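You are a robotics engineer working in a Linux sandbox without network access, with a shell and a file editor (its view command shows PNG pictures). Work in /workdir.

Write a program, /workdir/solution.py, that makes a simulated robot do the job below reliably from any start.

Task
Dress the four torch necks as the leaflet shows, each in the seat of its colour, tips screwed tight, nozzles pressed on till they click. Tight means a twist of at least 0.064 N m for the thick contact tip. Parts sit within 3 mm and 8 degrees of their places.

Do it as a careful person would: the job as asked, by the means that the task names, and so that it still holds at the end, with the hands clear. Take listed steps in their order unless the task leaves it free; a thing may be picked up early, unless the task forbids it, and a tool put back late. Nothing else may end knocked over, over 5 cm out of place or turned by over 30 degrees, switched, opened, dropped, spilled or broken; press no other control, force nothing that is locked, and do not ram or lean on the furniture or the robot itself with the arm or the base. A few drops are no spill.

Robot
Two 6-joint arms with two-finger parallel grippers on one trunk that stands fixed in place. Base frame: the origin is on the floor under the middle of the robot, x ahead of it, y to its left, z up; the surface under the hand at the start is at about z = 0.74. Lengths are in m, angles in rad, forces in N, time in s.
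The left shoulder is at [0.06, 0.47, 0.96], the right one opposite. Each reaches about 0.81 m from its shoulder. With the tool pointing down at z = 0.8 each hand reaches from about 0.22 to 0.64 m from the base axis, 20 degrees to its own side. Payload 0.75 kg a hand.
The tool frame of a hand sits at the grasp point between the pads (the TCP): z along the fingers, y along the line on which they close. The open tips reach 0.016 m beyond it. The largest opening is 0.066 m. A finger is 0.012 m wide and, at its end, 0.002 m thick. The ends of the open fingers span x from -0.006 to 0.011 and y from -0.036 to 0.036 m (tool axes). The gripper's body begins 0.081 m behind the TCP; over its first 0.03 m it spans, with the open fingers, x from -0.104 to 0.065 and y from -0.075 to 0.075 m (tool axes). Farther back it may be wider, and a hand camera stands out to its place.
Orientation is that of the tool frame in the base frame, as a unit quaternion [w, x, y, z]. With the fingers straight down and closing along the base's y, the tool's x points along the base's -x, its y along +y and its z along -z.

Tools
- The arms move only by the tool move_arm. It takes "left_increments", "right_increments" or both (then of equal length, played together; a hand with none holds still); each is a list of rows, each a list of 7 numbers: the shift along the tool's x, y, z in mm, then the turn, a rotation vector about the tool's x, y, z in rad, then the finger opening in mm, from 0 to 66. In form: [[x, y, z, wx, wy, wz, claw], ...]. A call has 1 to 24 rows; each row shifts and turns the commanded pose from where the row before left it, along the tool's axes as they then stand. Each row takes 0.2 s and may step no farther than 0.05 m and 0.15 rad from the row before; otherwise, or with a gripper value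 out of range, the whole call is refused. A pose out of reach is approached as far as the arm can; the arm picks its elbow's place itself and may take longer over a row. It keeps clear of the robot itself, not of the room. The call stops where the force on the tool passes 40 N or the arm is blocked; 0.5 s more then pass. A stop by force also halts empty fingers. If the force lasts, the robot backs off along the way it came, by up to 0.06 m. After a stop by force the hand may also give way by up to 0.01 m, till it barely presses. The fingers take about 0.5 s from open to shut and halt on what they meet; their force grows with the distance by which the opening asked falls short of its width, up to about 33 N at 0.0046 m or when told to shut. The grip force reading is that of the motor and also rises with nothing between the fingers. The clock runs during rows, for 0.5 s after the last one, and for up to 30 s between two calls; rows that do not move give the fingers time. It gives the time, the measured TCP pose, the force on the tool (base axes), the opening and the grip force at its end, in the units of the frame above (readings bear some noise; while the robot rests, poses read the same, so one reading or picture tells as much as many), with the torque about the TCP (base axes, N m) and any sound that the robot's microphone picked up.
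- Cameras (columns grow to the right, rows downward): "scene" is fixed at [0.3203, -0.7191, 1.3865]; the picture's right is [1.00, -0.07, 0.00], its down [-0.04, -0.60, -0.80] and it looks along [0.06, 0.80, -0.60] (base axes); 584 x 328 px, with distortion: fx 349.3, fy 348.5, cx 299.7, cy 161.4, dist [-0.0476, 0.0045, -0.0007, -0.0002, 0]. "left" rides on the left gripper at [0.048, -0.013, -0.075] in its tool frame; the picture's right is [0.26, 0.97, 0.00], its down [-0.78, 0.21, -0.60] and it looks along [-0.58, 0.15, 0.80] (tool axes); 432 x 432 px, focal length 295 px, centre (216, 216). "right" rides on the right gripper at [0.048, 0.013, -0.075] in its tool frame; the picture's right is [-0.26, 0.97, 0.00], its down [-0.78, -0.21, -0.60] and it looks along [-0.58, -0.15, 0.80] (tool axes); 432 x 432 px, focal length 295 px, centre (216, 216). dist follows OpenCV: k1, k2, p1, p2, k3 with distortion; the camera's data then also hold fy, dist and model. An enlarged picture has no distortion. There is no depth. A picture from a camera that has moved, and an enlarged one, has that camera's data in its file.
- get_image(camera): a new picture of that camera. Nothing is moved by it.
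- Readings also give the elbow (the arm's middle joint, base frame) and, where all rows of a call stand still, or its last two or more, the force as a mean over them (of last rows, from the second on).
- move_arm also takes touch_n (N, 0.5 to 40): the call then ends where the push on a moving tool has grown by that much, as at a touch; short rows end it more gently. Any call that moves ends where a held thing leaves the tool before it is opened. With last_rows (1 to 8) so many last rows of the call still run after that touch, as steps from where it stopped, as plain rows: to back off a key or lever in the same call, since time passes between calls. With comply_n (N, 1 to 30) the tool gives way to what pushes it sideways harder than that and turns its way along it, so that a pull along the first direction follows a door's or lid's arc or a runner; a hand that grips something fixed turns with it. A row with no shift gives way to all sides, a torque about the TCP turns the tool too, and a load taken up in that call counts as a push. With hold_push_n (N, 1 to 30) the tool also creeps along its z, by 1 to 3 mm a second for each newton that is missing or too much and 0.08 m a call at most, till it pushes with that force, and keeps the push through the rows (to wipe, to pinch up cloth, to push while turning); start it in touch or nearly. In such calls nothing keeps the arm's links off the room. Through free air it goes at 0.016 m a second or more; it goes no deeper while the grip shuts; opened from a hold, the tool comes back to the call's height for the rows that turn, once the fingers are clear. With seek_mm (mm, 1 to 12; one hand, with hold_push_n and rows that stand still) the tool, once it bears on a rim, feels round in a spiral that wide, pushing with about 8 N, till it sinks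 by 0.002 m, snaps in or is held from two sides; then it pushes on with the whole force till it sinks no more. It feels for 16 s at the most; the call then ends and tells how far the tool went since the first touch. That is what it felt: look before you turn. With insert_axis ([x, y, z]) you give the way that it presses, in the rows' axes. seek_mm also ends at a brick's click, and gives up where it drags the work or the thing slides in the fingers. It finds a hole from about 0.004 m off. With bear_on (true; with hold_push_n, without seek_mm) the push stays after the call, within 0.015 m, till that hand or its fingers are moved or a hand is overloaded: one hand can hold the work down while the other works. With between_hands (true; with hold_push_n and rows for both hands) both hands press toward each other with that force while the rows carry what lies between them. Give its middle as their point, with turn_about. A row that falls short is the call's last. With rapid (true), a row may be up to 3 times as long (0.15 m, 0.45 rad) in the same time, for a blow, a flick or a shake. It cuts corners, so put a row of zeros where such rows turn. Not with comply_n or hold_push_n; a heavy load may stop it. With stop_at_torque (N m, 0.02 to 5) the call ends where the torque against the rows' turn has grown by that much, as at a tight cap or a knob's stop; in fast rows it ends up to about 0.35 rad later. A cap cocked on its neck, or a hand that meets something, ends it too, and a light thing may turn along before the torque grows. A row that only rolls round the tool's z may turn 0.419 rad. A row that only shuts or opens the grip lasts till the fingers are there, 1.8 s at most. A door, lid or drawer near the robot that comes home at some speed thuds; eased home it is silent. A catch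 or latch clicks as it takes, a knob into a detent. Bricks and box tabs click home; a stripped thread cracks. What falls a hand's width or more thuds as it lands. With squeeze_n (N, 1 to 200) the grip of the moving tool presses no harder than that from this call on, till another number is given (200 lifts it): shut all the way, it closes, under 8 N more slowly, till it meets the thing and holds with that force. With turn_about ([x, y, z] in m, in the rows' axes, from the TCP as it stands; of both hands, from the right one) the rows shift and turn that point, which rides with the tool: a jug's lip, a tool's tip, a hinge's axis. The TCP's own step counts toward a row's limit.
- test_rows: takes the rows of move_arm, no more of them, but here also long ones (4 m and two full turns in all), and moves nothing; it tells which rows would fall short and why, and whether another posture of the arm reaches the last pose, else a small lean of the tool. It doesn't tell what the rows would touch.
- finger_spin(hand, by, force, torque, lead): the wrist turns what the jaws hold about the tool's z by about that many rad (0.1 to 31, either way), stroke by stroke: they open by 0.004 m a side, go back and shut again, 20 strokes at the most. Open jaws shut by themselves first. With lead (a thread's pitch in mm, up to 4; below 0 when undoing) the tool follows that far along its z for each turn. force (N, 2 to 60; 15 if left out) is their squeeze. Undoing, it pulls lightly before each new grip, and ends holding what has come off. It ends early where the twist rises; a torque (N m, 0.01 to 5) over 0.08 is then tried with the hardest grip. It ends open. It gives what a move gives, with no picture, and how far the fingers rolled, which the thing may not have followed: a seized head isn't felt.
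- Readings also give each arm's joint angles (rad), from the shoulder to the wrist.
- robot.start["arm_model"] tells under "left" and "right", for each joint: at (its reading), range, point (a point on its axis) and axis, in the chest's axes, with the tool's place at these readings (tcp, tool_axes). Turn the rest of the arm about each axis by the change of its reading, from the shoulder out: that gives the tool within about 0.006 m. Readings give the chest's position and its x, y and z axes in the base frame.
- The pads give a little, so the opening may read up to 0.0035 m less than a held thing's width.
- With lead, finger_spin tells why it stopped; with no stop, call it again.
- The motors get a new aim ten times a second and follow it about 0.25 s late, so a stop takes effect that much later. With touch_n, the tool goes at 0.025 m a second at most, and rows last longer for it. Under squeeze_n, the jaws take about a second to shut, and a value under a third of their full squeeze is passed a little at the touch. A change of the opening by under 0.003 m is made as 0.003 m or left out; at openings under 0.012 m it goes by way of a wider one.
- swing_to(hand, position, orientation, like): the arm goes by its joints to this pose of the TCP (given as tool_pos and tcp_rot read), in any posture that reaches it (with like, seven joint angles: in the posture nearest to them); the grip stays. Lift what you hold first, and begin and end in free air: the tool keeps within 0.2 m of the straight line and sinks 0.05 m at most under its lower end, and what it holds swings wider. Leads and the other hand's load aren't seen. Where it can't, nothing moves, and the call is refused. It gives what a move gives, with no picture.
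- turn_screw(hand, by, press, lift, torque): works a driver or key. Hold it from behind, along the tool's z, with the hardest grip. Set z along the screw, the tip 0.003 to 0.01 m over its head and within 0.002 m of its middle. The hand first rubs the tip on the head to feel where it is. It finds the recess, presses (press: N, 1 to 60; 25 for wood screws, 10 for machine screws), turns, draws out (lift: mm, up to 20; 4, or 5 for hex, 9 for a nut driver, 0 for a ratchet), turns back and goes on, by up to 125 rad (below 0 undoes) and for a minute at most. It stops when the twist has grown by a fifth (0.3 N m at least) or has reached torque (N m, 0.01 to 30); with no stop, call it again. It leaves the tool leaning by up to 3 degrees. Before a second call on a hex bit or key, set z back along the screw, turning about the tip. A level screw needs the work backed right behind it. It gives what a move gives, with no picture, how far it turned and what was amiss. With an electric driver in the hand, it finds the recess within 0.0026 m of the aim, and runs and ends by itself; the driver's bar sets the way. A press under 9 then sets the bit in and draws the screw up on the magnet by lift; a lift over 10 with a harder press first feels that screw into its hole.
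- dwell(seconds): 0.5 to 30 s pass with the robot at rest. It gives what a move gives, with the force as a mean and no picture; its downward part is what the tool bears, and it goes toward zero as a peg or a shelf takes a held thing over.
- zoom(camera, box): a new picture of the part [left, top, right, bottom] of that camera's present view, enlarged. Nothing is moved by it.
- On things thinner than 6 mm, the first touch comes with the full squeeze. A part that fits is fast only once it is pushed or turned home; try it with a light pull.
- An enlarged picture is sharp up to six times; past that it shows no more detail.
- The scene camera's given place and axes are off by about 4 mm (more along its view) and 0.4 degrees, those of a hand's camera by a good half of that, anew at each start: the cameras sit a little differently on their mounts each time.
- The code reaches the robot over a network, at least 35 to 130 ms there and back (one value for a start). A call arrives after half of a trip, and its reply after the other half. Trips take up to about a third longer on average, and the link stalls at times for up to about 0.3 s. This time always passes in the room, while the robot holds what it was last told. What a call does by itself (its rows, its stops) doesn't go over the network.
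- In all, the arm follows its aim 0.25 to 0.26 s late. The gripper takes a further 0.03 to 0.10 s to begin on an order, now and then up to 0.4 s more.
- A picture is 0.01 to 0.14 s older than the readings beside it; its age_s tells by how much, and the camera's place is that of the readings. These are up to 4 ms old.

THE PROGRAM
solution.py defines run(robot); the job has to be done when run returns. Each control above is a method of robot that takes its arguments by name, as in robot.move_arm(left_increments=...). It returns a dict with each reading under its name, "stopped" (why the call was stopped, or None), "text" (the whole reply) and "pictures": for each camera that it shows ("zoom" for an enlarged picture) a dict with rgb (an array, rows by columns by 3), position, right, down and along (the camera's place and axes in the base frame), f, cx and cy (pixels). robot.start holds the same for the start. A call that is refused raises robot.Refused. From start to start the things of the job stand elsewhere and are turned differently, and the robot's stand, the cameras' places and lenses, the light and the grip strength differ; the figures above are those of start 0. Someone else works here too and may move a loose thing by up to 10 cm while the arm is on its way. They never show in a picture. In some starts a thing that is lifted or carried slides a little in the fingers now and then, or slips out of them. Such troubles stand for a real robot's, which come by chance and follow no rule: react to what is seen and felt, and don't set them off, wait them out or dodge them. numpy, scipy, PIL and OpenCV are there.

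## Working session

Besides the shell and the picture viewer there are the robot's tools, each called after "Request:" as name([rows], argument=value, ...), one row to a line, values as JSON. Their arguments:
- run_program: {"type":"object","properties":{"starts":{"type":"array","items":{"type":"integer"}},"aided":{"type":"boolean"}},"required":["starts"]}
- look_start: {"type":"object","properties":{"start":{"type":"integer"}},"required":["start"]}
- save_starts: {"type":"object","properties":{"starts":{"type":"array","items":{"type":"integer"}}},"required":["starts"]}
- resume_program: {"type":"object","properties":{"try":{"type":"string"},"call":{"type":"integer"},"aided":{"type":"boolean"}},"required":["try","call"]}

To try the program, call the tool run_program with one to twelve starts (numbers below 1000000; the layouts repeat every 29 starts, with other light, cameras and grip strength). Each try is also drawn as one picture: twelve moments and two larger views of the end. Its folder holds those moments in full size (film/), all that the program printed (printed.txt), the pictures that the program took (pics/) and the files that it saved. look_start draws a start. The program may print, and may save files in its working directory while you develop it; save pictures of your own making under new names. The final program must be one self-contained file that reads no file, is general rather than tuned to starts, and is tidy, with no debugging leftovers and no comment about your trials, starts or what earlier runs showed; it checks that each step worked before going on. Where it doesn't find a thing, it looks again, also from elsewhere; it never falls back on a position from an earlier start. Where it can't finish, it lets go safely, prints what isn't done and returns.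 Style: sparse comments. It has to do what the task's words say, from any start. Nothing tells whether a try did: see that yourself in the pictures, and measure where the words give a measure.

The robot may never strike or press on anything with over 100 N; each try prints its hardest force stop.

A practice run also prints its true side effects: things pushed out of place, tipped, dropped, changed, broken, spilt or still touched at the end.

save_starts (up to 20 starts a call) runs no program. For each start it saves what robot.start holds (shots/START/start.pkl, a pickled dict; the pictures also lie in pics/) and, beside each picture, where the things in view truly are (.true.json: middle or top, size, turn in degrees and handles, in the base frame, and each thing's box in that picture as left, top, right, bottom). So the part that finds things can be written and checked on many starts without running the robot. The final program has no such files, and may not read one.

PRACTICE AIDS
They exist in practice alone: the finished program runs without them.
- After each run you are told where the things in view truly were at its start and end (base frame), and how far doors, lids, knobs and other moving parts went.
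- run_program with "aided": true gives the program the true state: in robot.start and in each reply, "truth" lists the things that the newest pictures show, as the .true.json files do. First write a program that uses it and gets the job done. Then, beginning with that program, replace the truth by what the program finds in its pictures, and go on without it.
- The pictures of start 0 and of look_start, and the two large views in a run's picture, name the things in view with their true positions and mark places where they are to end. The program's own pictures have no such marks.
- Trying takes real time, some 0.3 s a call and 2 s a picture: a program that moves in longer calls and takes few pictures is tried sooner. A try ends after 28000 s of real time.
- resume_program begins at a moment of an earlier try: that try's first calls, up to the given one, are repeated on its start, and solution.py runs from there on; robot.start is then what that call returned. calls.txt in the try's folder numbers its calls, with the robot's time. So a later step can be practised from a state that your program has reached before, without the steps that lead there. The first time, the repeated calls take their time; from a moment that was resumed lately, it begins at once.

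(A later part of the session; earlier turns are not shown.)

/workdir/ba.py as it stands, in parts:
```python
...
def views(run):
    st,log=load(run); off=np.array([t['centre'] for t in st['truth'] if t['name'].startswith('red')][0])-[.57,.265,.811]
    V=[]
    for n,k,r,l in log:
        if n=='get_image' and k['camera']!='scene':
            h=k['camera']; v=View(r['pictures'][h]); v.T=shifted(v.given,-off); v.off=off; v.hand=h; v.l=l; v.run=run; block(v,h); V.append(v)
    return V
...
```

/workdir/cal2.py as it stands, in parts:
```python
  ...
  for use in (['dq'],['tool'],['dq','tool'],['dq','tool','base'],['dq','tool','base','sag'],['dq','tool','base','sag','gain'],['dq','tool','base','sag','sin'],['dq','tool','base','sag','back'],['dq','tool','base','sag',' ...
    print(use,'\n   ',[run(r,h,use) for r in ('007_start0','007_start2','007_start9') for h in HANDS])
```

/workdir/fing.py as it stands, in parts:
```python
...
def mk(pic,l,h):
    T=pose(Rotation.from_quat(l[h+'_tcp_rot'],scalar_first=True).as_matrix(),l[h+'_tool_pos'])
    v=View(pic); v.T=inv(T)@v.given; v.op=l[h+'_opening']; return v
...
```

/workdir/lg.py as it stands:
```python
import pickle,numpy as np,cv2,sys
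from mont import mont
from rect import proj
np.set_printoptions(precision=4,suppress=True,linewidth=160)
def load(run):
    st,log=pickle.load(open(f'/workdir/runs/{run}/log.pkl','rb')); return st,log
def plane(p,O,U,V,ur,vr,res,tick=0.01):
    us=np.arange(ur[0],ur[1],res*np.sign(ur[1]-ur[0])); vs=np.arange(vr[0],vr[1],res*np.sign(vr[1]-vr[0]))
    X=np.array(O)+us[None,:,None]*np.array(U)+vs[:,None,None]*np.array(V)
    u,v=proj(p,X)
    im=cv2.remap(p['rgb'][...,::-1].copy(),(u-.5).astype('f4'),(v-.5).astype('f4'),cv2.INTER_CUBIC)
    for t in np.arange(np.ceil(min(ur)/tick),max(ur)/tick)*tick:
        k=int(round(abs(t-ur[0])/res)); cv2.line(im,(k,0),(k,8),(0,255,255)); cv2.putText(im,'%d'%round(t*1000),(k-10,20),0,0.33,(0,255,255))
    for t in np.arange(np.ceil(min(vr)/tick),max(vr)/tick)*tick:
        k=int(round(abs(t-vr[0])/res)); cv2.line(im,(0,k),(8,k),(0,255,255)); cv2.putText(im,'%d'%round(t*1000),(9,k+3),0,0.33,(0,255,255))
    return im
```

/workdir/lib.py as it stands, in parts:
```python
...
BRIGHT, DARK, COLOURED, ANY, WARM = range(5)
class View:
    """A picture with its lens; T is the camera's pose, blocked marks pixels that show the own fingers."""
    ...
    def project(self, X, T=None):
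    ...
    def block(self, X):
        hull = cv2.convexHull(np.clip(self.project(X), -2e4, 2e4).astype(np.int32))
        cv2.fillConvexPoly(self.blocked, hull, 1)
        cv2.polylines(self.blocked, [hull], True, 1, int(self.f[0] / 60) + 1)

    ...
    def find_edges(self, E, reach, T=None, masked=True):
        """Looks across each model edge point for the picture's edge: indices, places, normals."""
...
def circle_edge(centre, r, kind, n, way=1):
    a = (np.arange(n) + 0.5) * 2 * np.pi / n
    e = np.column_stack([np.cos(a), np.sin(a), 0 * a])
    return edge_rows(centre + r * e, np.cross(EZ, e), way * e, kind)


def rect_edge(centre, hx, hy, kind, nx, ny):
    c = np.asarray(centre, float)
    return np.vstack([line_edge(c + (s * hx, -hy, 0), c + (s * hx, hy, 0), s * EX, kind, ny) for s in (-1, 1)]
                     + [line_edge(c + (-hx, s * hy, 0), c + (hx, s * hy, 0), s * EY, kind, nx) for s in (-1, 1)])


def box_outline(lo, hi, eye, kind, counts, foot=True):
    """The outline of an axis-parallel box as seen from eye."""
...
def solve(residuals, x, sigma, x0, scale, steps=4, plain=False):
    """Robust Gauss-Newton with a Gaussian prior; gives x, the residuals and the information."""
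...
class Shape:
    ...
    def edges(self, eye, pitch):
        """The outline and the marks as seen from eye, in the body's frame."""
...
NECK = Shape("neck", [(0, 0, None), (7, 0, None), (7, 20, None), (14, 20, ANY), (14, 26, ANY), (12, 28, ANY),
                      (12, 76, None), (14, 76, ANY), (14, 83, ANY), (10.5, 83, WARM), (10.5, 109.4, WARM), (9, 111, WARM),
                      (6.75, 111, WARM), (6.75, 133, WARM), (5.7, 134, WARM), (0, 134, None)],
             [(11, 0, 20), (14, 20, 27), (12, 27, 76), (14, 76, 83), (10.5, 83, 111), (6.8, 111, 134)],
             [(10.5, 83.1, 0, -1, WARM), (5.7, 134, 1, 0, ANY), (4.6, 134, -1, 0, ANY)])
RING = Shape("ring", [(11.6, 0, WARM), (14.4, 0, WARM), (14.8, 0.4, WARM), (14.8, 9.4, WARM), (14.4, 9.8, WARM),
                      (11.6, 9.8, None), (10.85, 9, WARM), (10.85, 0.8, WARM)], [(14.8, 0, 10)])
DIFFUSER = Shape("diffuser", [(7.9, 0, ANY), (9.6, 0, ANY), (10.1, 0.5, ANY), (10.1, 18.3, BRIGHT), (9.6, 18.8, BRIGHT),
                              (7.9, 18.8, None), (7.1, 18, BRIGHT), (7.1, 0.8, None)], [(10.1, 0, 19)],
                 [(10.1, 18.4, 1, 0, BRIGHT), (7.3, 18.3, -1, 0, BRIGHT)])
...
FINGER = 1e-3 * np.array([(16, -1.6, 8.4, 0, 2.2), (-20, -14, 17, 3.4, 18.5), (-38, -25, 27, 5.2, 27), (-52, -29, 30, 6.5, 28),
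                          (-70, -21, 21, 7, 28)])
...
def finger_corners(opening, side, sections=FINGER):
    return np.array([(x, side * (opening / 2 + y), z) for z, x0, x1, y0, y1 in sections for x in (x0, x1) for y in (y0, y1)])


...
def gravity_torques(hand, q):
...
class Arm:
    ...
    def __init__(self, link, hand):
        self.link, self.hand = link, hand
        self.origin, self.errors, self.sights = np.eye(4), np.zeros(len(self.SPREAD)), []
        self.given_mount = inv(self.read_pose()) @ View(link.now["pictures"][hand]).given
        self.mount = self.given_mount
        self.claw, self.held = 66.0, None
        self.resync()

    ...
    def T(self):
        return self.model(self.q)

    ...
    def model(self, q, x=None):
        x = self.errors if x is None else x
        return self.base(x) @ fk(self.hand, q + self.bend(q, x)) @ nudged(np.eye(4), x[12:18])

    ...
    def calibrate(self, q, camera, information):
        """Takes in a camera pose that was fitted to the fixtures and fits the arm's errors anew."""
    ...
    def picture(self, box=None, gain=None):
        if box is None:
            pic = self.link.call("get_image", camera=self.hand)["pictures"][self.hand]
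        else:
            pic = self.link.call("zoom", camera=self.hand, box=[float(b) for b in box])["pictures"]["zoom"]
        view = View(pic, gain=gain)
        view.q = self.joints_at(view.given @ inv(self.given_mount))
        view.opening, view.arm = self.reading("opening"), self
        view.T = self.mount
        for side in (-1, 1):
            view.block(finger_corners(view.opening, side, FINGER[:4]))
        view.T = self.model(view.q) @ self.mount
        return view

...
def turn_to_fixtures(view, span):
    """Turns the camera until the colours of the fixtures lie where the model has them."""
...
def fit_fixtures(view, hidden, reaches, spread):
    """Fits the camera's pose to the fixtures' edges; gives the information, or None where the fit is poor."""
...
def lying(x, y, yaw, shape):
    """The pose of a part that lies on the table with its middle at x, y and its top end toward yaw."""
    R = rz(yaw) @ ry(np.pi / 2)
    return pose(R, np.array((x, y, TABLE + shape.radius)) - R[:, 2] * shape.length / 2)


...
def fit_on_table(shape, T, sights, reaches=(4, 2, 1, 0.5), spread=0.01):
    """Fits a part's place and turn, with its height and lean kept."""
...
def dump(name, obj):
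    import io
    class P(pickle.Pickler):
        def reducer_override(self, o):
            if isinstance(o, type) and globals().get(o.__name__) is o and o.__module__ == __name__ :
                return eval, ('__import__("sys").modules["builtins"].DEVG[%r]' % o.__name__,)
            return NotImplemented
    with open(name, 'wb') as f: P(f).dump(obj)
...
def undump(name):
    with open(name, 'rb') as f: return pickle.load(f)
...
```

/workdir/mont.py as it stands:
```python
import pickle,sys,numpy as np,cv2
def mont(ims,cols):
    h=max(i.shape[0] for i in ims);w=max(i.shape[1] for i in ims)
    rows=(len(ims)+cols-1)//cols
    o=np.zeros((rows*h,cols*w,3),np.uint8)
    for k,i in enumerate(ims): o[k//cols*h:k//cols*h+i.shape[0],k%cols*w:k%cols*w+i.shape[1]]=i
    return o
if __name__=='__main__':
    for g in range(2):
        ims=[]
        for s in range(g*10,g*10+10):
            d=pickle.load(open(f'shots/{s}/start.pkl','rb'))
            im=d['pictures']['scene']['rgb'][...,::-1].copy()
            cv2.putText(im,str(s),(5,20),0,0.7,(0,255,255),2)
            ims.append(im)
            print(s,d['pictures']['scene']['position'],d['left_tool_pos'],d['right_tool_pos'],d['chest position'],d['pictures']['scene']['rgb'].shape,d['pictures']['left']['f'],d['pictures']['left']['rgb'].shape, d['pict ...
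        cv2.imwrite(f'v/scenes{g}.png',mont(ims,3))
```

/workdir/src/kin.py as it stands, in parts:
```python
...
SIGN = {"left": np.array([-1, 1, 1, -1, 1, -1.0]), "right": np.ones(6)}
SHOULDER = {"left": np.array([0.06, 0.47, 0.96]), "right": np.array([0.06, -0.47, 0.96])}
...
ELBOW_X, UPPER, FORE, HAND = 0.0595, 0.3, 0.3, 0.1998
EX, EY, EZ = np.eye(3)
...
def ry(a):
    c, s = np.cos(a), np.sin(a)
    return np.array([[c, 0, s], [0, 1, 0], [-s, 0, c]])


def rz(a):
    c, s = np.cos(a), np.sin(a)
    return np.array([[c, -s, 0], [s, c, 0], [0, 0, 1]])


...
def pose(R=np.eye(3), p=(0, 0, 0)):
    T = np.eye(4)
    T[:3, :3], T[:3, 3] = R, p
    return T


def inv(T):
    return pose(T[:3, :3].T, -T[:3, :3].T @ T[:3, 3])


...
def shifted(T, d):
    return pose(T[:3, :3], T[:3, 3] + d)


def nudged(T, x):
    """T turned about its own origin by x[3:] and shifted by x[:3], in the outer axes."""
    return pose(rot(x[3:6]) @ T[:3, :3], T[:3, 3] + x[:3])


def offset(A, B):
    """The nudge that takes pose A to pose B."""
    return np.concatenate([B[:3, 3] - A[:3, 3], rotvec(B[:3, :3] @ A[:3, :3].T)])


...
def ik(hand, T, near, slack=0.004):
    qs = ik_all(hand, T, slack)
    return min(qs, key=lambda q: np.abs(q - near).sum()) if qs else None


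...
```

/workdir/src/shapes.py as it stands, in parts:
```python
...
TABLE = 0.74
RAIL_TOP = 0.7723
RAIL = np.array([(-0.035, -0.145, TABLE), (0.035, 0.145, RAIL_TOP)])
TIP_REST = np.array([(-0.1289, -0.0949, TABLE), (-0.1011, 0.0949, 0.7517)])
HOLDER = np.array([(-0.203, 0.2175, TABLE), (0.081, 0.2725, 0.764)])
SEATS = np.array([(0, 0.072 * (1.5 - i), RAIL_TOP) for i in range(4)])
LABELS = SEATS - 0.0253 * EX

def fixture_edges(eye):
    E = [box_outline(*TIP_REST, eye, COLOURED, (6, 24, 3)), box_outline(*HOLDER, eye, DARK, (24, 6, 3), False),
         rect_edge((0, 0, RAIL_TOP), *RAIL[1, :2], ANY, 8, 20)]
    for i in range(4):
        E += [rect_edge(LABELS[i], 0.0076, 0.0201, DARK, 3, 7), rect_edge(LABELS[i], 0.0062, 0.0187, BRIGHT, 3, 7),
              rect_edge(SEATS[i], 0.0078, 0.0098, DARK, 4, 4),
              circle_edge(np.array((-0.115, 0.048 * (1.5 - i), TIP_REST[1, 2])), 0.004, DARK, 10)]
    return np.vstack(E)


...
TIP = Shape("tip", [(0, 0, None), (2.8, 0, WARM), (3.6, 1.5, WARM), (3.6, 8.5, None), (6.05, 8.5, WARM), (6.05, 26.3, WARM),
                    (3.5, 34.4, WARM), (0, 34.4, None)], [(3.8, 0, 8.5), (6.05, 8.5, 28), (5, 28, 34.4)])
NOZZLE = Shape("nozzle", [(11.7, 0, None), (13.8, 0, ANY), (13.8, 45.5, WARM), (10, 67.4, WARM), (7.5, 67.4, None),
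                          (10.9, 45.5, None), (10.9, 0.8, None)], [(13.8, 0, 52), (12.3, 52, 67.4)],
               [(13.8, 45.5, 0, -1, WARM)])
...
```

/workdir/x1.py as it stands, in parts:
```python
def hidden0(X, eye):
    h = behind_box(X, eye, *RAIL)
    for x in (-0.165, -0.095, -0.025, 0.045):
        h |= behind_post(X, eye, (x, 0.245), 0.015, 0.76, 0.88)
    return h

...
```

View /workdir/v/a.png

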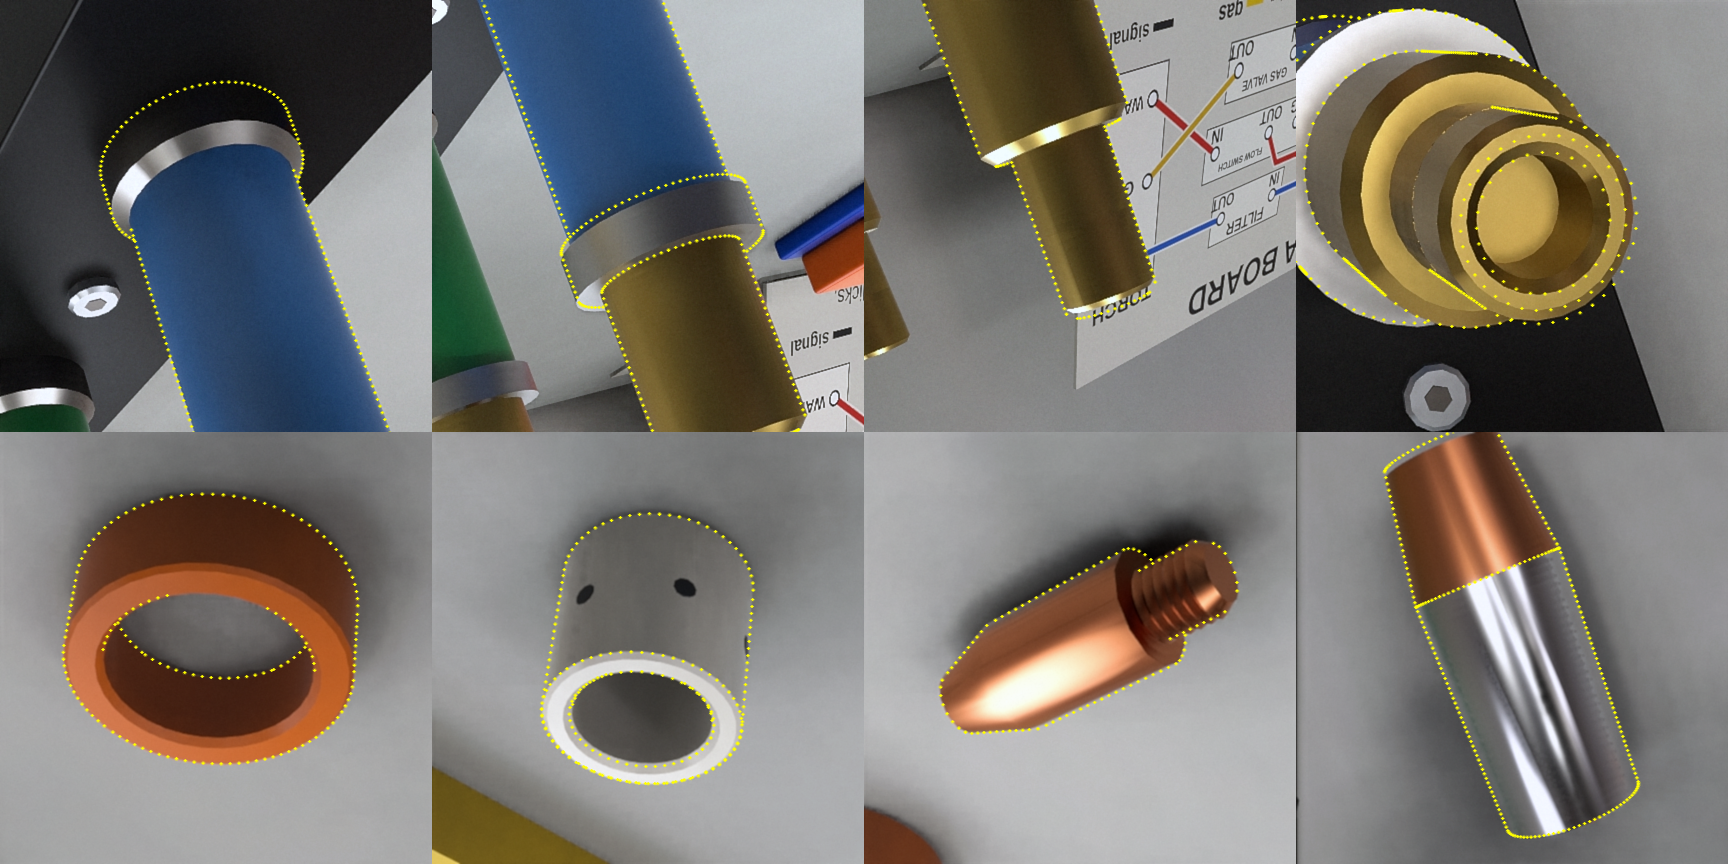

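```bash
cd /workdir; cat > ba2.py <<'E'
exec(open('off.py').read()); exec(open('x1.py').read())
from lg import load
G0=dict(zt=0.7733,zl=0.7733,pitch=0.072,sx=0.0078,sy=.0098,xl=-0.0253,lx=0.0076,ly=0.0201,bord=0.0014,rx0=-.035,rx1=0.035,ry0=-.145,ry1=0.145,zr=0.7733,
 bx=-.115,by=0.0,bz=0.7527,bhx=0.0139,bhy=0.0949,hp=0.048,hr=0.004,hx0=-.203,hx1=0.081,hy0=.2175,hy1=.2725,hz=0.764,nx=0.,ny=0.)
def fix(G,eye):
    E=[box_outline((G['bx']-G['bhx'],G['by']-G['bhy'],0.74),(G['bx']+G['bhx'],G['by']+G['bhy'],G['bz']),eye,COLOURED,(6,24,3)),
     box_outline((G['hx0'],G['hy0'],0.74),(G['hx1'],G['hy1'],G['hz']),eye,DARK,(24,6,3),False),
     rect_edge(((G['rx0']+G['rx1'])/2,(G['ry0']+G['ry1'])/2,G['zr']),(G['rx1']-G['rx0'])/2,(G['ry1']-G['ry0'])/2,ANY,8,20)]
    for i in range(4):
        y=(1.5-i)*G['pitch']
        E+=[rect_edge((G['xl'],y,G['zl']),G['lx'],G['ly'],DARK,3,7),rect_edge((G['xl'],y,G['zl']),G['lx']-G['bord'],G['ly']-G['bord'],BRIGHT,3,7),
         rect_edge((0,y,G['zt']),G['sx'],G['sy'],DARK,4,4),circle_edge(np.array((G['bx'],G['by']+(1.5-i)*G['hp'],G['bz'])),G['hr'],DARK,10)]
    return np.vstack(E)
V=[];G=dict(G0);parts={}
for run in('007_start0','007_start2'):
    st,log=load(run); off=[np.array(t['centre']) for t in st['truth'] if t['name'].startswith('red')][0]-(0.045,0.245,0.811)
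    parts[run]=[]
    for k,t in enumerate(st['truth']):
        c=np.array(t['centre'])-off
        if 'ring' in t['name'] or 'diff' in t['name']:
            G[f'{run}{k}x']=c[0];G[f'{run}{k}y']=c[1];parts[run].append((RING if 'ring' in t['name'] else DIFFUSER,f'{run}{k}'))
    for n,k,r,l in log:
        if n=='get_image' and k['camera']!='scene':
            h=k['camera']; v=View(r['pictures'][h]); Tr=pose(Rotation.from_quat(l[h+'_tcp_rot'],scalar_first=True).as_matrix(),l[h+'_tool_pos'])
            v.T=inv(Tr)@v.given
            for s in(-1,1): v.block(finger_corners(.066,s,FINGER[:4]))
            v.T=shifted(v.given,-off); v.run=run; turn_to_fixtures(v,0.14)
            if fit_fixtures(v,hidden0,(10,6,4,2,2),[.02]*3+[.2]*3) is not None and v.quality[0]>130: V.append(v)
print(len(V))
K=list(G)
def bodies(G,run): return [(sh,np.array((G[k+'x'],G[k+'y'],0.74))) for sh,k in parts[run]]+[(NECK,np.array((x+G['nx'],.245+G['ny'],.744))) for x in(-.165,-.095,-.025,.045)]
for it in range(4):
    H=np.eye(len(K))/0.003**2; gr=np.zeros(len(K))
    for v in V:
        eye=v.T[:3,3].copy(); loc=[sh.edges(eye-p,0.004) for sh,p in bodies(G,v.run)]
        loc=[e[e[:,2]>0.03] if sh is NECK else e for e,(sh,p) in zip(loc,bodies(G,v.run))]
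        def mod(G): return np.vstack([fix(G,eye)]+[e+np.r_[p,np.zeros(7)] for e,(sh,p) in zip(loc,bodies(G,v.run))])
        E=mod(G); vis=np.flatnonzero(~hidden0(E[:,:3],eye)|(E[:,2]>0.774)); i,uv,n=v.find_edges(E[vis],2.5); i=vis[i]
        def res(G,x): return ((v.project(mod(G)[i,:3],nudged(v.T,x))-uv)*n).sum(1)
        X=E[i,:3]
        x,r,_=solve(lambda x:((v.project(X,nudged(v.T,x))-uv)*n).sum(1),np.zeros(6),[.02]*3+[.2]*3,0,0.6,2); v.T=nudged(v.T,x)
        try:
            Jg=np.column_stack([(res({**G,k:G[k]+1e-6},np.zeros(6))-r)/1e-6 for k in K]); Jp=np.column_stack([(res(G,1e-6*e)-r)/1e-6 for e in np.eye(6)])
        except Exception: continue
        w=1/(1+(r/0.6)**2)**2
        A=Jp.T@(Jp*w[:,None]); B=Jg.T@(Jp*w[:,None]); S=B@np.linalg.inv(A)
        H+=Jg.T@(Jg*w[:,None])-S@B.T; gr+=Jg.T@(w*r)-S@(Jp.T@(w*r))
    for k,x in zip(K,-np.linalg.solve(H,gr)): G[k]+=x
    print({k:round(float(G[k])*1000,2) for k in G0})
E
time python ba2.py
```

```text
159
{'zt': 771.84, 'zl': 772.67, 'pitch': 72.27, 'sx': 7.69, 'sy': 9.77, 'xl': -25.51, 'lx': 7.61, 'ly': 20.15, 'bord': 1.68, 'rx0': -35.11, 'rx1': 35.08, 'ry0': -145.35, 'ry1': 145.23, 'zr': 772.25, 'bx': -115.37, 'by': -0.0, 'bz': 751.92, 'bhx': 13.92, 'bhy': 95.17, 'hp': 48.17, 'hr': 3.97, 'hx0': -202.01, 'hx1': 80.27, 'hy0': 218.2, 'hy1': 273.04, 'hz': 763.47, 'nx': -0.2, 'ny': 0.19}
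{'zt': 771.21, 'zl': 772.39, 'pitch': 72.37, 'sx': 7.54, 'sy': 9.71, 'xl': -25.56, 'lx': 7.61, 'ly': 20.17, 'bord': 1.79, 'rx0': -35.15, 'rx1': 35.16, 'ry0': -145.5, 'ry1': 145.36, 'zr': 771.73, 'bx': -115.5, 'by': 0.02, 'bz': 751.72, 'bhx': 13.95, 'bhy': 95.28, 'hp': 48.24, 'hr': 3.96, 'hx0': -200.21, 'hx1': 80.13, 'hy0': 218.43, 'hy1': 273.35, 'hz': 763.16, 'nx': -0.22, 'ny': 0.41}
{'zt': 771.21, 'zl': 772.21, 'pitch': 72.41, 'sx': 7.54, 'sy': 9.71, 'xl': -25.54, 'lx': 7.61, 'ly': 20.18, 'bord': 1.84, 'rx0': -35.11, 'rx1': 35.21, 'ry0': -145.57, 'ry1': 145.39, 'zr': 771.45, 'bx': -115.53, 'by': 0.02, 'bz': 751.64, 'bhx': 13.97, 'bhy': 95.32, 'hp': 48.27, 'hr': 3.97, 'hx0': -200.19, 'hx1': 80.03, 'hy0': 218.46, 'hy1': 273.58, 'hz': 762.88, 'nx': -0.14, 'ny': 0.58}
{'zt': 771.21, 'zl': 772.11, 'pitch': 72.41, 'sx': 7.54, 'sy': 9.71, 'xl': -25.52, 'lx': 7.61, 'ly': 20.18, 'bord': 1.88, 'rx0': -35.08, 'rx1': 35.23, 'ry0': -145.59, 'ry1': 145.39, 'zr': 771.3, 'bx': -115.54, 'by': 0.03, 'bz': 751.6, 'bhx': 13.97, 'bhy': 95.33, 'hp': 48.27, 'hr': 3.97, 'hx0': -200.21, 'hx1': 79.96, 'hy0': 218.45, 'hy1': 273.71, 'hz': 762.69, 'nx': -0.07, 'ny': 0.71}
real	1m12.270s
user	2m11.512s
sys	0m0.886s
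```

```bash
cd /workdir; python - <<'E'
s=open('src/shapes.py').read()
s=s.replace("RAIL_TOP = 0.7723","RAIL_TOP = 0.7715").replace("(-0.1011, 0.0949, 0.7517)","(-0.1011, 0.0949, 0.7516)")
s=s.replace("HOLDER = np.array([(-0.203, 0.2175, TABLE), (0.081, 0.2725, 0.764)])","HOLDER = np.array([(-0.1997, 0.2176, TABLE), (0.0797, 0.2725, 0.7628)])")
s=s.replace("LABELS = SEATS - 0.0253 * EX","LABELS = SEATS + (-0.0254, 0, 0.0006)").replace("0.0062, 0.0187","0.0057, 0.0182").replace("0.0078, 0.0098","0.0075, 0.0097")
open('src/shapes.py','w').write(s)
E
./mk; cat > t1.py <<'E'
exec(open('off.py').read()); exec(open('x1.py').read())
n,link,arms=undump('runs/009_start0/state.pkl'); V=undump('runs/009_start0/views.pkl'); S=undump('runs/009_start0/shots.pkl')
np.set_printoptions(precision=1)
for a in arms:
    a.sights=[]; vs=[v for v in V if v.hand==a.hand and v.call<=n and v.opening>0.06]
    for v in vs:
        H=fit_fixtures(v,hidden0,(4,2,2),[.02]*3+[.2]*3); a.calibrate(v.q,v.T,H); v.H=H
    def show():
        print(a.errors*1e3)
        for tag,X,v,z in S[:15]:
            if v.hand!=a.hand or tag=='seat': continue
            z.T=a.model(z.q)@a.mount
            sh={'neck':NECK,'necktop':NECK,'ring':RING,'diffuser':DIFFUSER,'tip':TIP,'nozzle':NOZZLE}[tag]
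            T=pose(p=(X[0],X[1],0.744 if sh is NECK else TABLE))
            if sh is TIP: T=lying(X[0],X[1],np.radians(-13),sh)
            if sh is NOZZLE: T=lying(X[0],X[1],np.radians(207),sh)
            P,share,_=fit_on_table(sh,T,[(z,z.T,None)]); print(tag,(offset(T,P)*1e3)[:2],end='; ')
        print()
    show()
    res=lambda x:np.concatenate([w@offset(C,a.model(s,x)@a.mount) for s,C,w in a.sights])
    a.errors=solve(res,a.errors,a.SPREAD,0,1,3,True)[0]; show()
    for s,C,w in a.sights: print(offset(C,a.model(s)@a.mount)*1e3,w@offset(C,a.model(s)@a.mount))
E
python t1.py
```

```text
[  4.8  -4.6  -2.8 -24.8 -14.9  94.8 -48.5 -21.4  -2.7  -2.2  -0.3 120.5  -0.6  -0.6   0.2   0.5  -0.7   0.2  -0.   -0.2   0.1]
neck [0.5 0.5]; neck [2.3 2.4]; neck [0.6 0.8]; necktop [0.1 0.5]; 
[  4.9  -7.7  -2.1 -24.5 -14.8  96.2 -48.8 -22.   -3.3  -2.3   0.6 121.7  -0.7  -0.7   0.2   0.2  -0.6   0.2   0.1  -0.    0.5]
neck [0.3 0.2]; neck [1.8 1.8]; neck [0.4 0.4]; necktop [-0.2  0.3]; 
[-0.  -0.8  0.1  1.8  0.1  1.7] [ 0.1 -0.1 -0.1  0.4  0.2  1.1]
[ 0.3  0.5 -0.5 -2.2  0.7 -0.6] [ 0.1 -0.3 -0.9 -0.9  0.1 -0.4]
[-0.1 -0.6  0.6  1.6  0.9  0.8] [-0.5 -0.4  0.7  0.7  0.4  0.6]
[ 0.3  0.2 -0.1 -0.4  1.  -0.8] [ 0.   0.4 -0.  -0.1  0.3 -0.6]
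[-0.1  0.3 -0.1 -1.7 -0.9 -0.5] [ 0.3 -0.2 -0.2 -0.7 -0.4 -0.3]
[-0.1 -0.   0.   0.5 -0.3 -0. ] [-0.   0.1 -0.   0.3 -0.1 -0. ]
[ 0.2  0.5  0.  -1.1  1.  -0.3] [ 0.   0.7 -0.2 -0.4  0.3 -0.2]
[-0.2 -0.2  0.   0.8 -0.3 -0.3] [-0.5 -0.3  0.2  0.6 -0.1 -0.2]
[-0.1 -0.2 -0.2  0.4 -1.6  0.4] [ 0.3 -0.3 -0.   0.1 -0.5  0.3]
[ 0.2  0.2  0.1 -0.5  0.2 -1. ] [ 0.1  0.3  0.5 -0.1  0.  -0.8]
[  2.4  -0.9  -1.7 -13.7  11.2  37.1  20.2 -11.5  -1.4  -0.4  -3.5  60.7  -0.3  -0.1   0.5   1.   -0.5   0.1   0.1  -0.2  -0.4]
ring [ 0.3 -0.5]; ring [-0.4 -1.2]; diffuser [-0.2  0.3]; diffuser [-1.5 -0.8]; diffuser [ 0.  -1.5]; tip [0.5 0.1]; tip [-1.  -0.9]; tip [ 0.4 -1.1]; nozzle [-0.6 -0.4]; 
[  2.5  -1.3  -0.8 -13.5  11.2  37.7  20.3 -11.8  -1.5  -0.1  -4.6  61.3  -0.4  -0.1   0.7   1.1  -0.7   0.1   0.2  -0.5   0.2]
ring [ 0.4 -0.6]; ring [-0.2 -1.3]; diffuser [-0.3  0.2]; diffuser [-1.4 -0.9]; diffuser [-0.  -1.4]; tip [ 0.5 -0. ]; tip [-0.8 -1.1]; tip [ 0.4 -1.1]; nozzle [-0.5 -0.5]; 
[ -8.4   5.6  -5.6 -10.3 -23.4  -7.7] [ 1.2  1.1 -4.3  0.6 -2.8 -2.7]
[-0.3 -0.5 -0.3  0.8 -1.2  1.3] [-0.2 -0.3  0.2 -0.  -0.5  0.8]
[-1.6  0.3  0.   0.1 -4.2 -1.4] [-0.7  0.7  0.5 -0.1 -1.2 -1.1]
[ 0.2 -0.2  0.2  0.2  0.5  0.4] [ 0.3 -0.4  0.7  0.   0.2  0.4]
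[-0.3  0.3 -0.1 -1.1 -0.7 -0.4] [-0.6  0.1  0.2 -0.5 -0.3 -0.3]
[ 0.2 -0.3 -0.1  1.1 -0.1  1.1] [ 0.1 -0.3  0.2  0.5 -0.2  0.7]
[ 1.3  0.3  0.7 -1.3  5.8 -0.2] [ 0.2  0.1  0.7 -0.8  1.8 -0.1]
[ 0.3  0.1  0.6 -0.   2.4 -0.1] [ 0.1  0.2  0.2  0.1  0.9 -0. ]
[ 0.2 -0.5 -0.1  1.   0.8  1.5] [-0.  -0.7 -0.5  0.3  0.1  1.1]
[-0.1  0.   0.3 -0.7  0.1  0. ] [-0.1 -0.2  0.4 -0.5  0.1  0. ]
```

```bash
cd /workdir; cat > t2.py <<'E'
exec(open('off.py').read()); exec(open('x1.py').read())
from lg import load
import os
np.set_printoptions(precision=1)
if not os.path.exists('d007.pkl'):
  D={}
  for run in('007_start0','007_start2','007_start9'):
    st,log=load(run); off=[np.array(t['centre']) for t in st['truth'] if t['name'].startswith('red')][0]-(0.045,0.245,0.811)
    for n,k,r,l in log:
        if n=='get_image' and k['camera']!='scene':
            h=k['camera']; v=View(r['pictures'][h]); Tr=pose(Rotation.from_quat(l[h+'_tcp_rot'],scalar_first=True).as_matrix(),l[h+'_tool_pos'])
            M=v.T=inv(Tr)@v.given
            for s in(-1,1): v.block(finger_corners(.066,s,FINGER[:4]))
            v.T=shifted(v.given,-off); turn_to_fixtures(v,0.14)
            H=fit_fixtures(v,hidden0,(10,6,4,2,2),[.02]*3+[.2]*3)
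            if H is not None: H=fit_fixtures(v,hidden0,(4,2,2),[.02]*3+[.2]*3)
            if H is not None and v.quality[0]>130: D.setdefault((run,h),[]).append((np.delete(l[h+'_joint angles'],2)*SIGN[h],v.given,M,v.T,off,H))
  pickle.dump(D,open('d007.pkl','wb'))
D=pickle.load(open('d007.pkl','rb'))
def fkl(h,q,L):
    R,p=rz(q[0]),SHOULDER[h]; R=R@ry(q[1]); p=p+R@(ELBOW_X+L[0],L[1],UPPER+L[2]); R=R@ry(q[2]); p=p+R@(L[3],0,FORE+L[4]); R=R@rz(q[3])@ry(q[4])@rz(q[5]); return pose(R,p+R[:,2]*HAND)
SG=dict(dq=[.05]*6,tool=[.003]*3+[.005]*3,base=[.01]*3+[.02]*3,sag=[.005]*3,L=[.003]*5,scale=[.01],gain=[.01]*6,bxy=[.01,.01,.02,.02,.02])
def fit(key,use):
    O=D[key]; h=key[1]; M=O[0][2]; M=nudged(M,np.mean([offset(M,o[2]) for o in O],0))
    qs=[ik(h,o[1]@inv(M),o[0],0) for o in O]; tau=[gravity_torques(h,q) for q in qs]
    Ws=[np.linalg.cholesky(np.linalg.inv(np.linalg.inv(o[5]+1e-3*np.eye(6))+np.diag([2e-4]*3+[7e-4]*3)**2)).T for o in O]
    def un(x):
        P={k:np.zeros(len(v)) for k,v in SG.items()};i=0
        for k in use: P[k]=x[i:i+len(SG[k])];i+=len(SG[k])
        return P
    def f(x):
        P=un(x);out=[]; B=nudged(pose(p=SHOULDER[h]),P['base']+np.insert(P['bxy'],2,0))@pose(p=-SHOULDER[h])
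        for o,q,t,W in zip(O,qs,tau,Ws):
            T=B@fkl(h,q+P['dq']+t*(0,*P['sag'][:2],0,P['sag'][2],0)+P['gain']*q,P['L'])@nudged(np.eye(4),P['tool'])@M
            C=shifted(o[3],o[4]+(o[3][:3,3]-0.74*EZ)*P['scale'][0]); out.append(W@offset(C,T))
        return np.concatenate(out)
    sg=np.concatenate([SG[k] for k in use]); x=np.zeros(len(sg))
    x,r,H=solve(f,x,sg,0,1,2,True); x,r,H=solve(f,x,sg,0,2.5,2)
    return un(x),np.mean(np.minimum(r**2,4))
for use in (['dq','tool','base'],['dq','tool','base','sag'],['dq','tool','base','sag','scale'],['dq','tool','base','sag','L'],['dq','tool','bxy','sag','scale'],['dq','tool','sag','L','scale'],['dq','tool','base','sag','gain','scale']):
    print(use)
    for k in D:
        P,c=fit(k,use); print('  %.2f'%c,*[P[u]*1e3 for u in use if u not in('tool',)])
E
python t2.py
```

```text
['dq', 'tool', 'base']
  0.39 [  6.3  -3.6  -4.3 -24.1 -14.7  96.2] [-5.5  2.3 -2.6 -3.6  0.4  1. ]
  0.60 [  2.8  -2.5  -2.  -13.7  10.8  38.6] [ 0.3  1.4 -0.2 -2.5 -1.4  0.4]
  0.38 [-12.4   1.6  -7.2  58.9 -18.8  19.2] [-7.2 -4.5 -2.1  3.7 -2.9 -2. ]
  0.55 [ 17.1  -1.8  -2.1 -62.5  23.8 -33.6] [ 2.8  3.   0.9 -8.  -0.1  2.7]
  0.31 [-19.1   3.9  -7.1  60.4 -15.9  45.9] [-5.6 -0.5 -2.3  4.7 -6.7 -3.1]
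  0.52 [  9.  -10.1  -0.7 -32.9 -14.5 -19.8] [-4.4  2.1 -0.7 -3.6  4.3  1.4]
['dq', 'tool', 'base', 'sag']
  0.38 [  6.3  -2.6  -2.8 -24.1 -14.6  96.3] [-5.6  2.4 -2.5 -3.7  0.3  1. ] [-0.  -0.6 -0.4]
  0.58 [  2.7  -5.4   2.4 -13.7  11.   38.5] [ 0.4  1.6 -0.4 -2.9 -1.   0.4] [ 0.2 -1.1  0.8]
  0.35 [-12.3  -1.1  -2.5  58.9 -18.6  19.3] [-7.1 -4.7 -2.3  4.3 -2.3 -2. ] [ 0.2 -1.1 -0.5]
  0.54 [ 17.1  -0.1  -1.4 -62.4  23.7 -33.5] [ 2.7  2.8  1.1 -7.8 -0.3  2.7] [-0.1 -0.5  0.8]
  0.30 [-19.2   2.1  -4.1  60.2 -15.7  45.8] [-5.4 -0.6 -2.5  4.8 -6.8 -3.1] [ 0.1 -0.6 -0.7]
  0.49 [  9.   -8.1   0.1 -32.9 -14.6 -19.7] [-4.6  1.9 -0.3 -3.6  4.1  1.4] [-0.1 -0.5  1.3]
['dq', 'tool', 'base', 'sag', 'scale']
  0.39 [  6.3  -2.7  -2.7 -24.1 -14.6  96.3] [-5.6  2.4 -2.5 -3.7  0.3  1. ] [-0.  -0.6 -0.3] [0.1]
  0.57 [  2.7  -4.3   0.8 -13.7  11.1  38.5] [ 0.5  1.7 -0.7 -2.2 -1.6  0.4] [ 0.2 -0.7  0.7] [-1.2]
  0.35 [-12.4  -0.5  -3.4  58.9 -18.7  19.3] [-7.  -4.7 -2.5  3.8 -2.8 -2. ] [ 0.2 -0.9 -0.5] [-0.8]
  0.52 [ 17.1   0.6  -2.9 -62.3  23.8 -33.6] [ 2.8  2.9  0.9 -7.5 -0.6  2.7] [-0.1 -0.   0.6] [-1.2]
  0.30 [-19.1   2.7  -4.8  60.2 -15.6  45.8] [-5.3 -0.7 -2.7  4.5 -7.  -3.1] [ 0.1 -0.5 -0.7] [-0.5]
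  0.49 [  9.   -8.8   0.  -32.9 -14.6 -19.7] [-4.5  2.  -0.6 -3.5  4.   1.4] [-0.1 -0.3  1.2] [-0.7]
['dq', 'tool', 'base', 'sag', 'L']
  0.37 [  6.6  -4.   -1.5 -23.8 -14.7  96.5] [-5.2  2.5 -2.8 -3.8  0.8  1.1] [ 0.  -0.7 -0.3] [-0.  -0.6 -0.  -0.2  0. ]
  0.56 [  2.5  -2.9  -0.8 -13.8  11.3  38.3] [ 0.1  1.  -0.1 -2.1 -1.5  0.4] [ 0.1 -0.5  0.2] [0.  0.3 0.4 0.3 0.3]
  0.34 [-12.2  -1.8  -3.3  59.2 -18.7  19.4] [-7.  -4.2 -2.1  3.8 -2.5 -1.9] [ 0.2 -0.7 -0.5] [ 0.  -0.4  0.1  0.1  0.5]
  0.51 [ 17.    1.5  -2.  -62.5  23.9 -33.7] [ 2.5  2.3  0.5 -7.5 -0.3  2.7] [-0.2 -0.4  0.7] [ 0.2  0.3  0.7 -0.3 -0.1]
  0.30 [-19.2   0.8  -3.4  60.2 -15.6  45.7] [-5.6 -0.6 -2.9  4.6 -7.  -3.1] [ 0.2 -0.6 -0.6] [ 0.   0.2 -0.  -0.2  0.2]
  0.48 [  8.8  -8.2   0.2 -33.1 -14.7 -20. ] [-4.7  1.7 -0.6 -3.2  4.   1.4] [-0.1 -0.5  1.2] [-0.1  0.3  0.2 -0.2  0.1]
['dq', 'tool', 'bxy', 'sag', 'scale']
  0.49 [  5.9  -0.3  -2.4 -24.  -16.1  95.7] [-5.9  3.  -2.3  2.   0.9] [-0.2 -1.   1.7] [1.4]
  0.57 [  2.7  -3.7   0.8 -13.7  10.5  38.5] [ 0.4  1.6 -2.6 -1.2  0.4] [ 0.2 -0.7  1.1] [-0.9]
  0.49 [-12.5   2.2  -3.8  58.8 -20.2  18.9] [-7.3 -4.2  5.3 -1.4 -2. ] [-0.1 -1.   1. ] [0.3]
  0.55 [ 17.   -0.9  -2.8 -62.4  24.4 -33.7] [ 2.9  3.1 -7.3 -0.9  2.7] [-0.   0.  -0.1] [-1.6]
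  0.40 [-19.3   5.5  -5.8  60.1 -16.6  45.4] [-6.2  0.4  7.2 -5.7 -3.1] [-0.1 -0.9 -0.1] [1.8]
  0.49 [  9.1  -7.7  -0.2 -32.9 -15.  -19.6] [-4.6  1.8 -3.5  4.1  1.5] [-0.1 -0.4  1.7] [-0.3]
['dq', 'tool', 'sag', 'L', 'scale']
  0.73 [  4.6  -2.2  -7.  -25.1 -15.4  93.4] [-0.1  0.3 -0. ] [-0.6 -0.7 -3.4  1.7 -2.3] [-8.5]
  0.63 [  2.6  -3.   -2.  -14.8  11.4  37.8] [ 0.2 -0.   0.3] [0.1 1.  0.7 0.2 0.7] [0.9]
  1.42 [-20.2   0.8  -7.4  61.1 -20.5  13.4] [0.3 0.8 0.9] [-0.1 -4.5 -1.   0.2  0.2] [-2.9]
  0.86 [ 17.8   8.2  -3.2 -64.7  23.9 -35.5] [-0.3 -0.3  0.2] [ 0.6  0.8  2.5 -0.9  1.2] [4.]
  1.11 [-22.1   6.6 -14.7  64.2 -16.4  47. ] [ 0.1  1.6 -0.3] [ 0.  -4.3 -1.2  1.7 -0.4] [-4.9]
  1.00 [ 14.1  -3.2  -1.8 -33.7 -16.1 -16.2] [-0.1  0.4  0.2] [-0.4  2.3 -2.1  1.  -0.8] [-7.3]
['dq', 'tool', 'base', 'sag', 'gain', 'scale']
  0.38 [  7.   -3.8  -5.3 -24.2 -14.7  96.3] [-5.8  2.5 -2.3 -3.5  0.5  1.1] [ 0.  -0.4 -0.3] [ 0.9  1.   1.2 -0.   0.5  0.1] [1.2]
  0.52 [  3.9  -1.1  -6.8 -13.8  10.4  38.6] [ 0.   1.3 -0.  -1.8 -1.6  0.6] [ 0.3  0.2 -0.3] [-1.8 -0.1  1.3  0.6  0.3  0.3] [-1.6]
  0.34 [-12.6  -1.7  -2.9  58.9 -18.6  19.3] [-7.  -4.7 -2.6  4.4 -2.3 -2. ] [ 0.3 -1.1 -0.7] [-0.3 -1.2 -0.   0.5  0.1 -0. ] [-0.9]
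  0.50 [ 17.9   0.9  -8.6 -62.4  23.  -33.5] [ 2.4  2.5  1.4 -7.6 -0.4  2.9] [0.3 0.3 0.7] [-1.1 -1.3  1.4  0.2  0.9  0.2] [-0.9]
  0.29 [-19.2   2.4  -7.6  60.2 -16.   45.8] [-5.4 -0.6 -2.6  4.3 -7.1 -3.1] [ 0.3 -0.2 -0.5] [-0.1  0.   0.9  0.   0.6  0.2] [-0.4]
  0.46 [  9.9  -4.5   1.5 -32.8 -14.8 -19.8] [-4.4  2.  -0.6 -3.2  3.3  1.6] [-0.5 -0.1  1. ] [-1.9  0.6 -1.4 -0.2 -0.6 -0.1] [-2.4]
```

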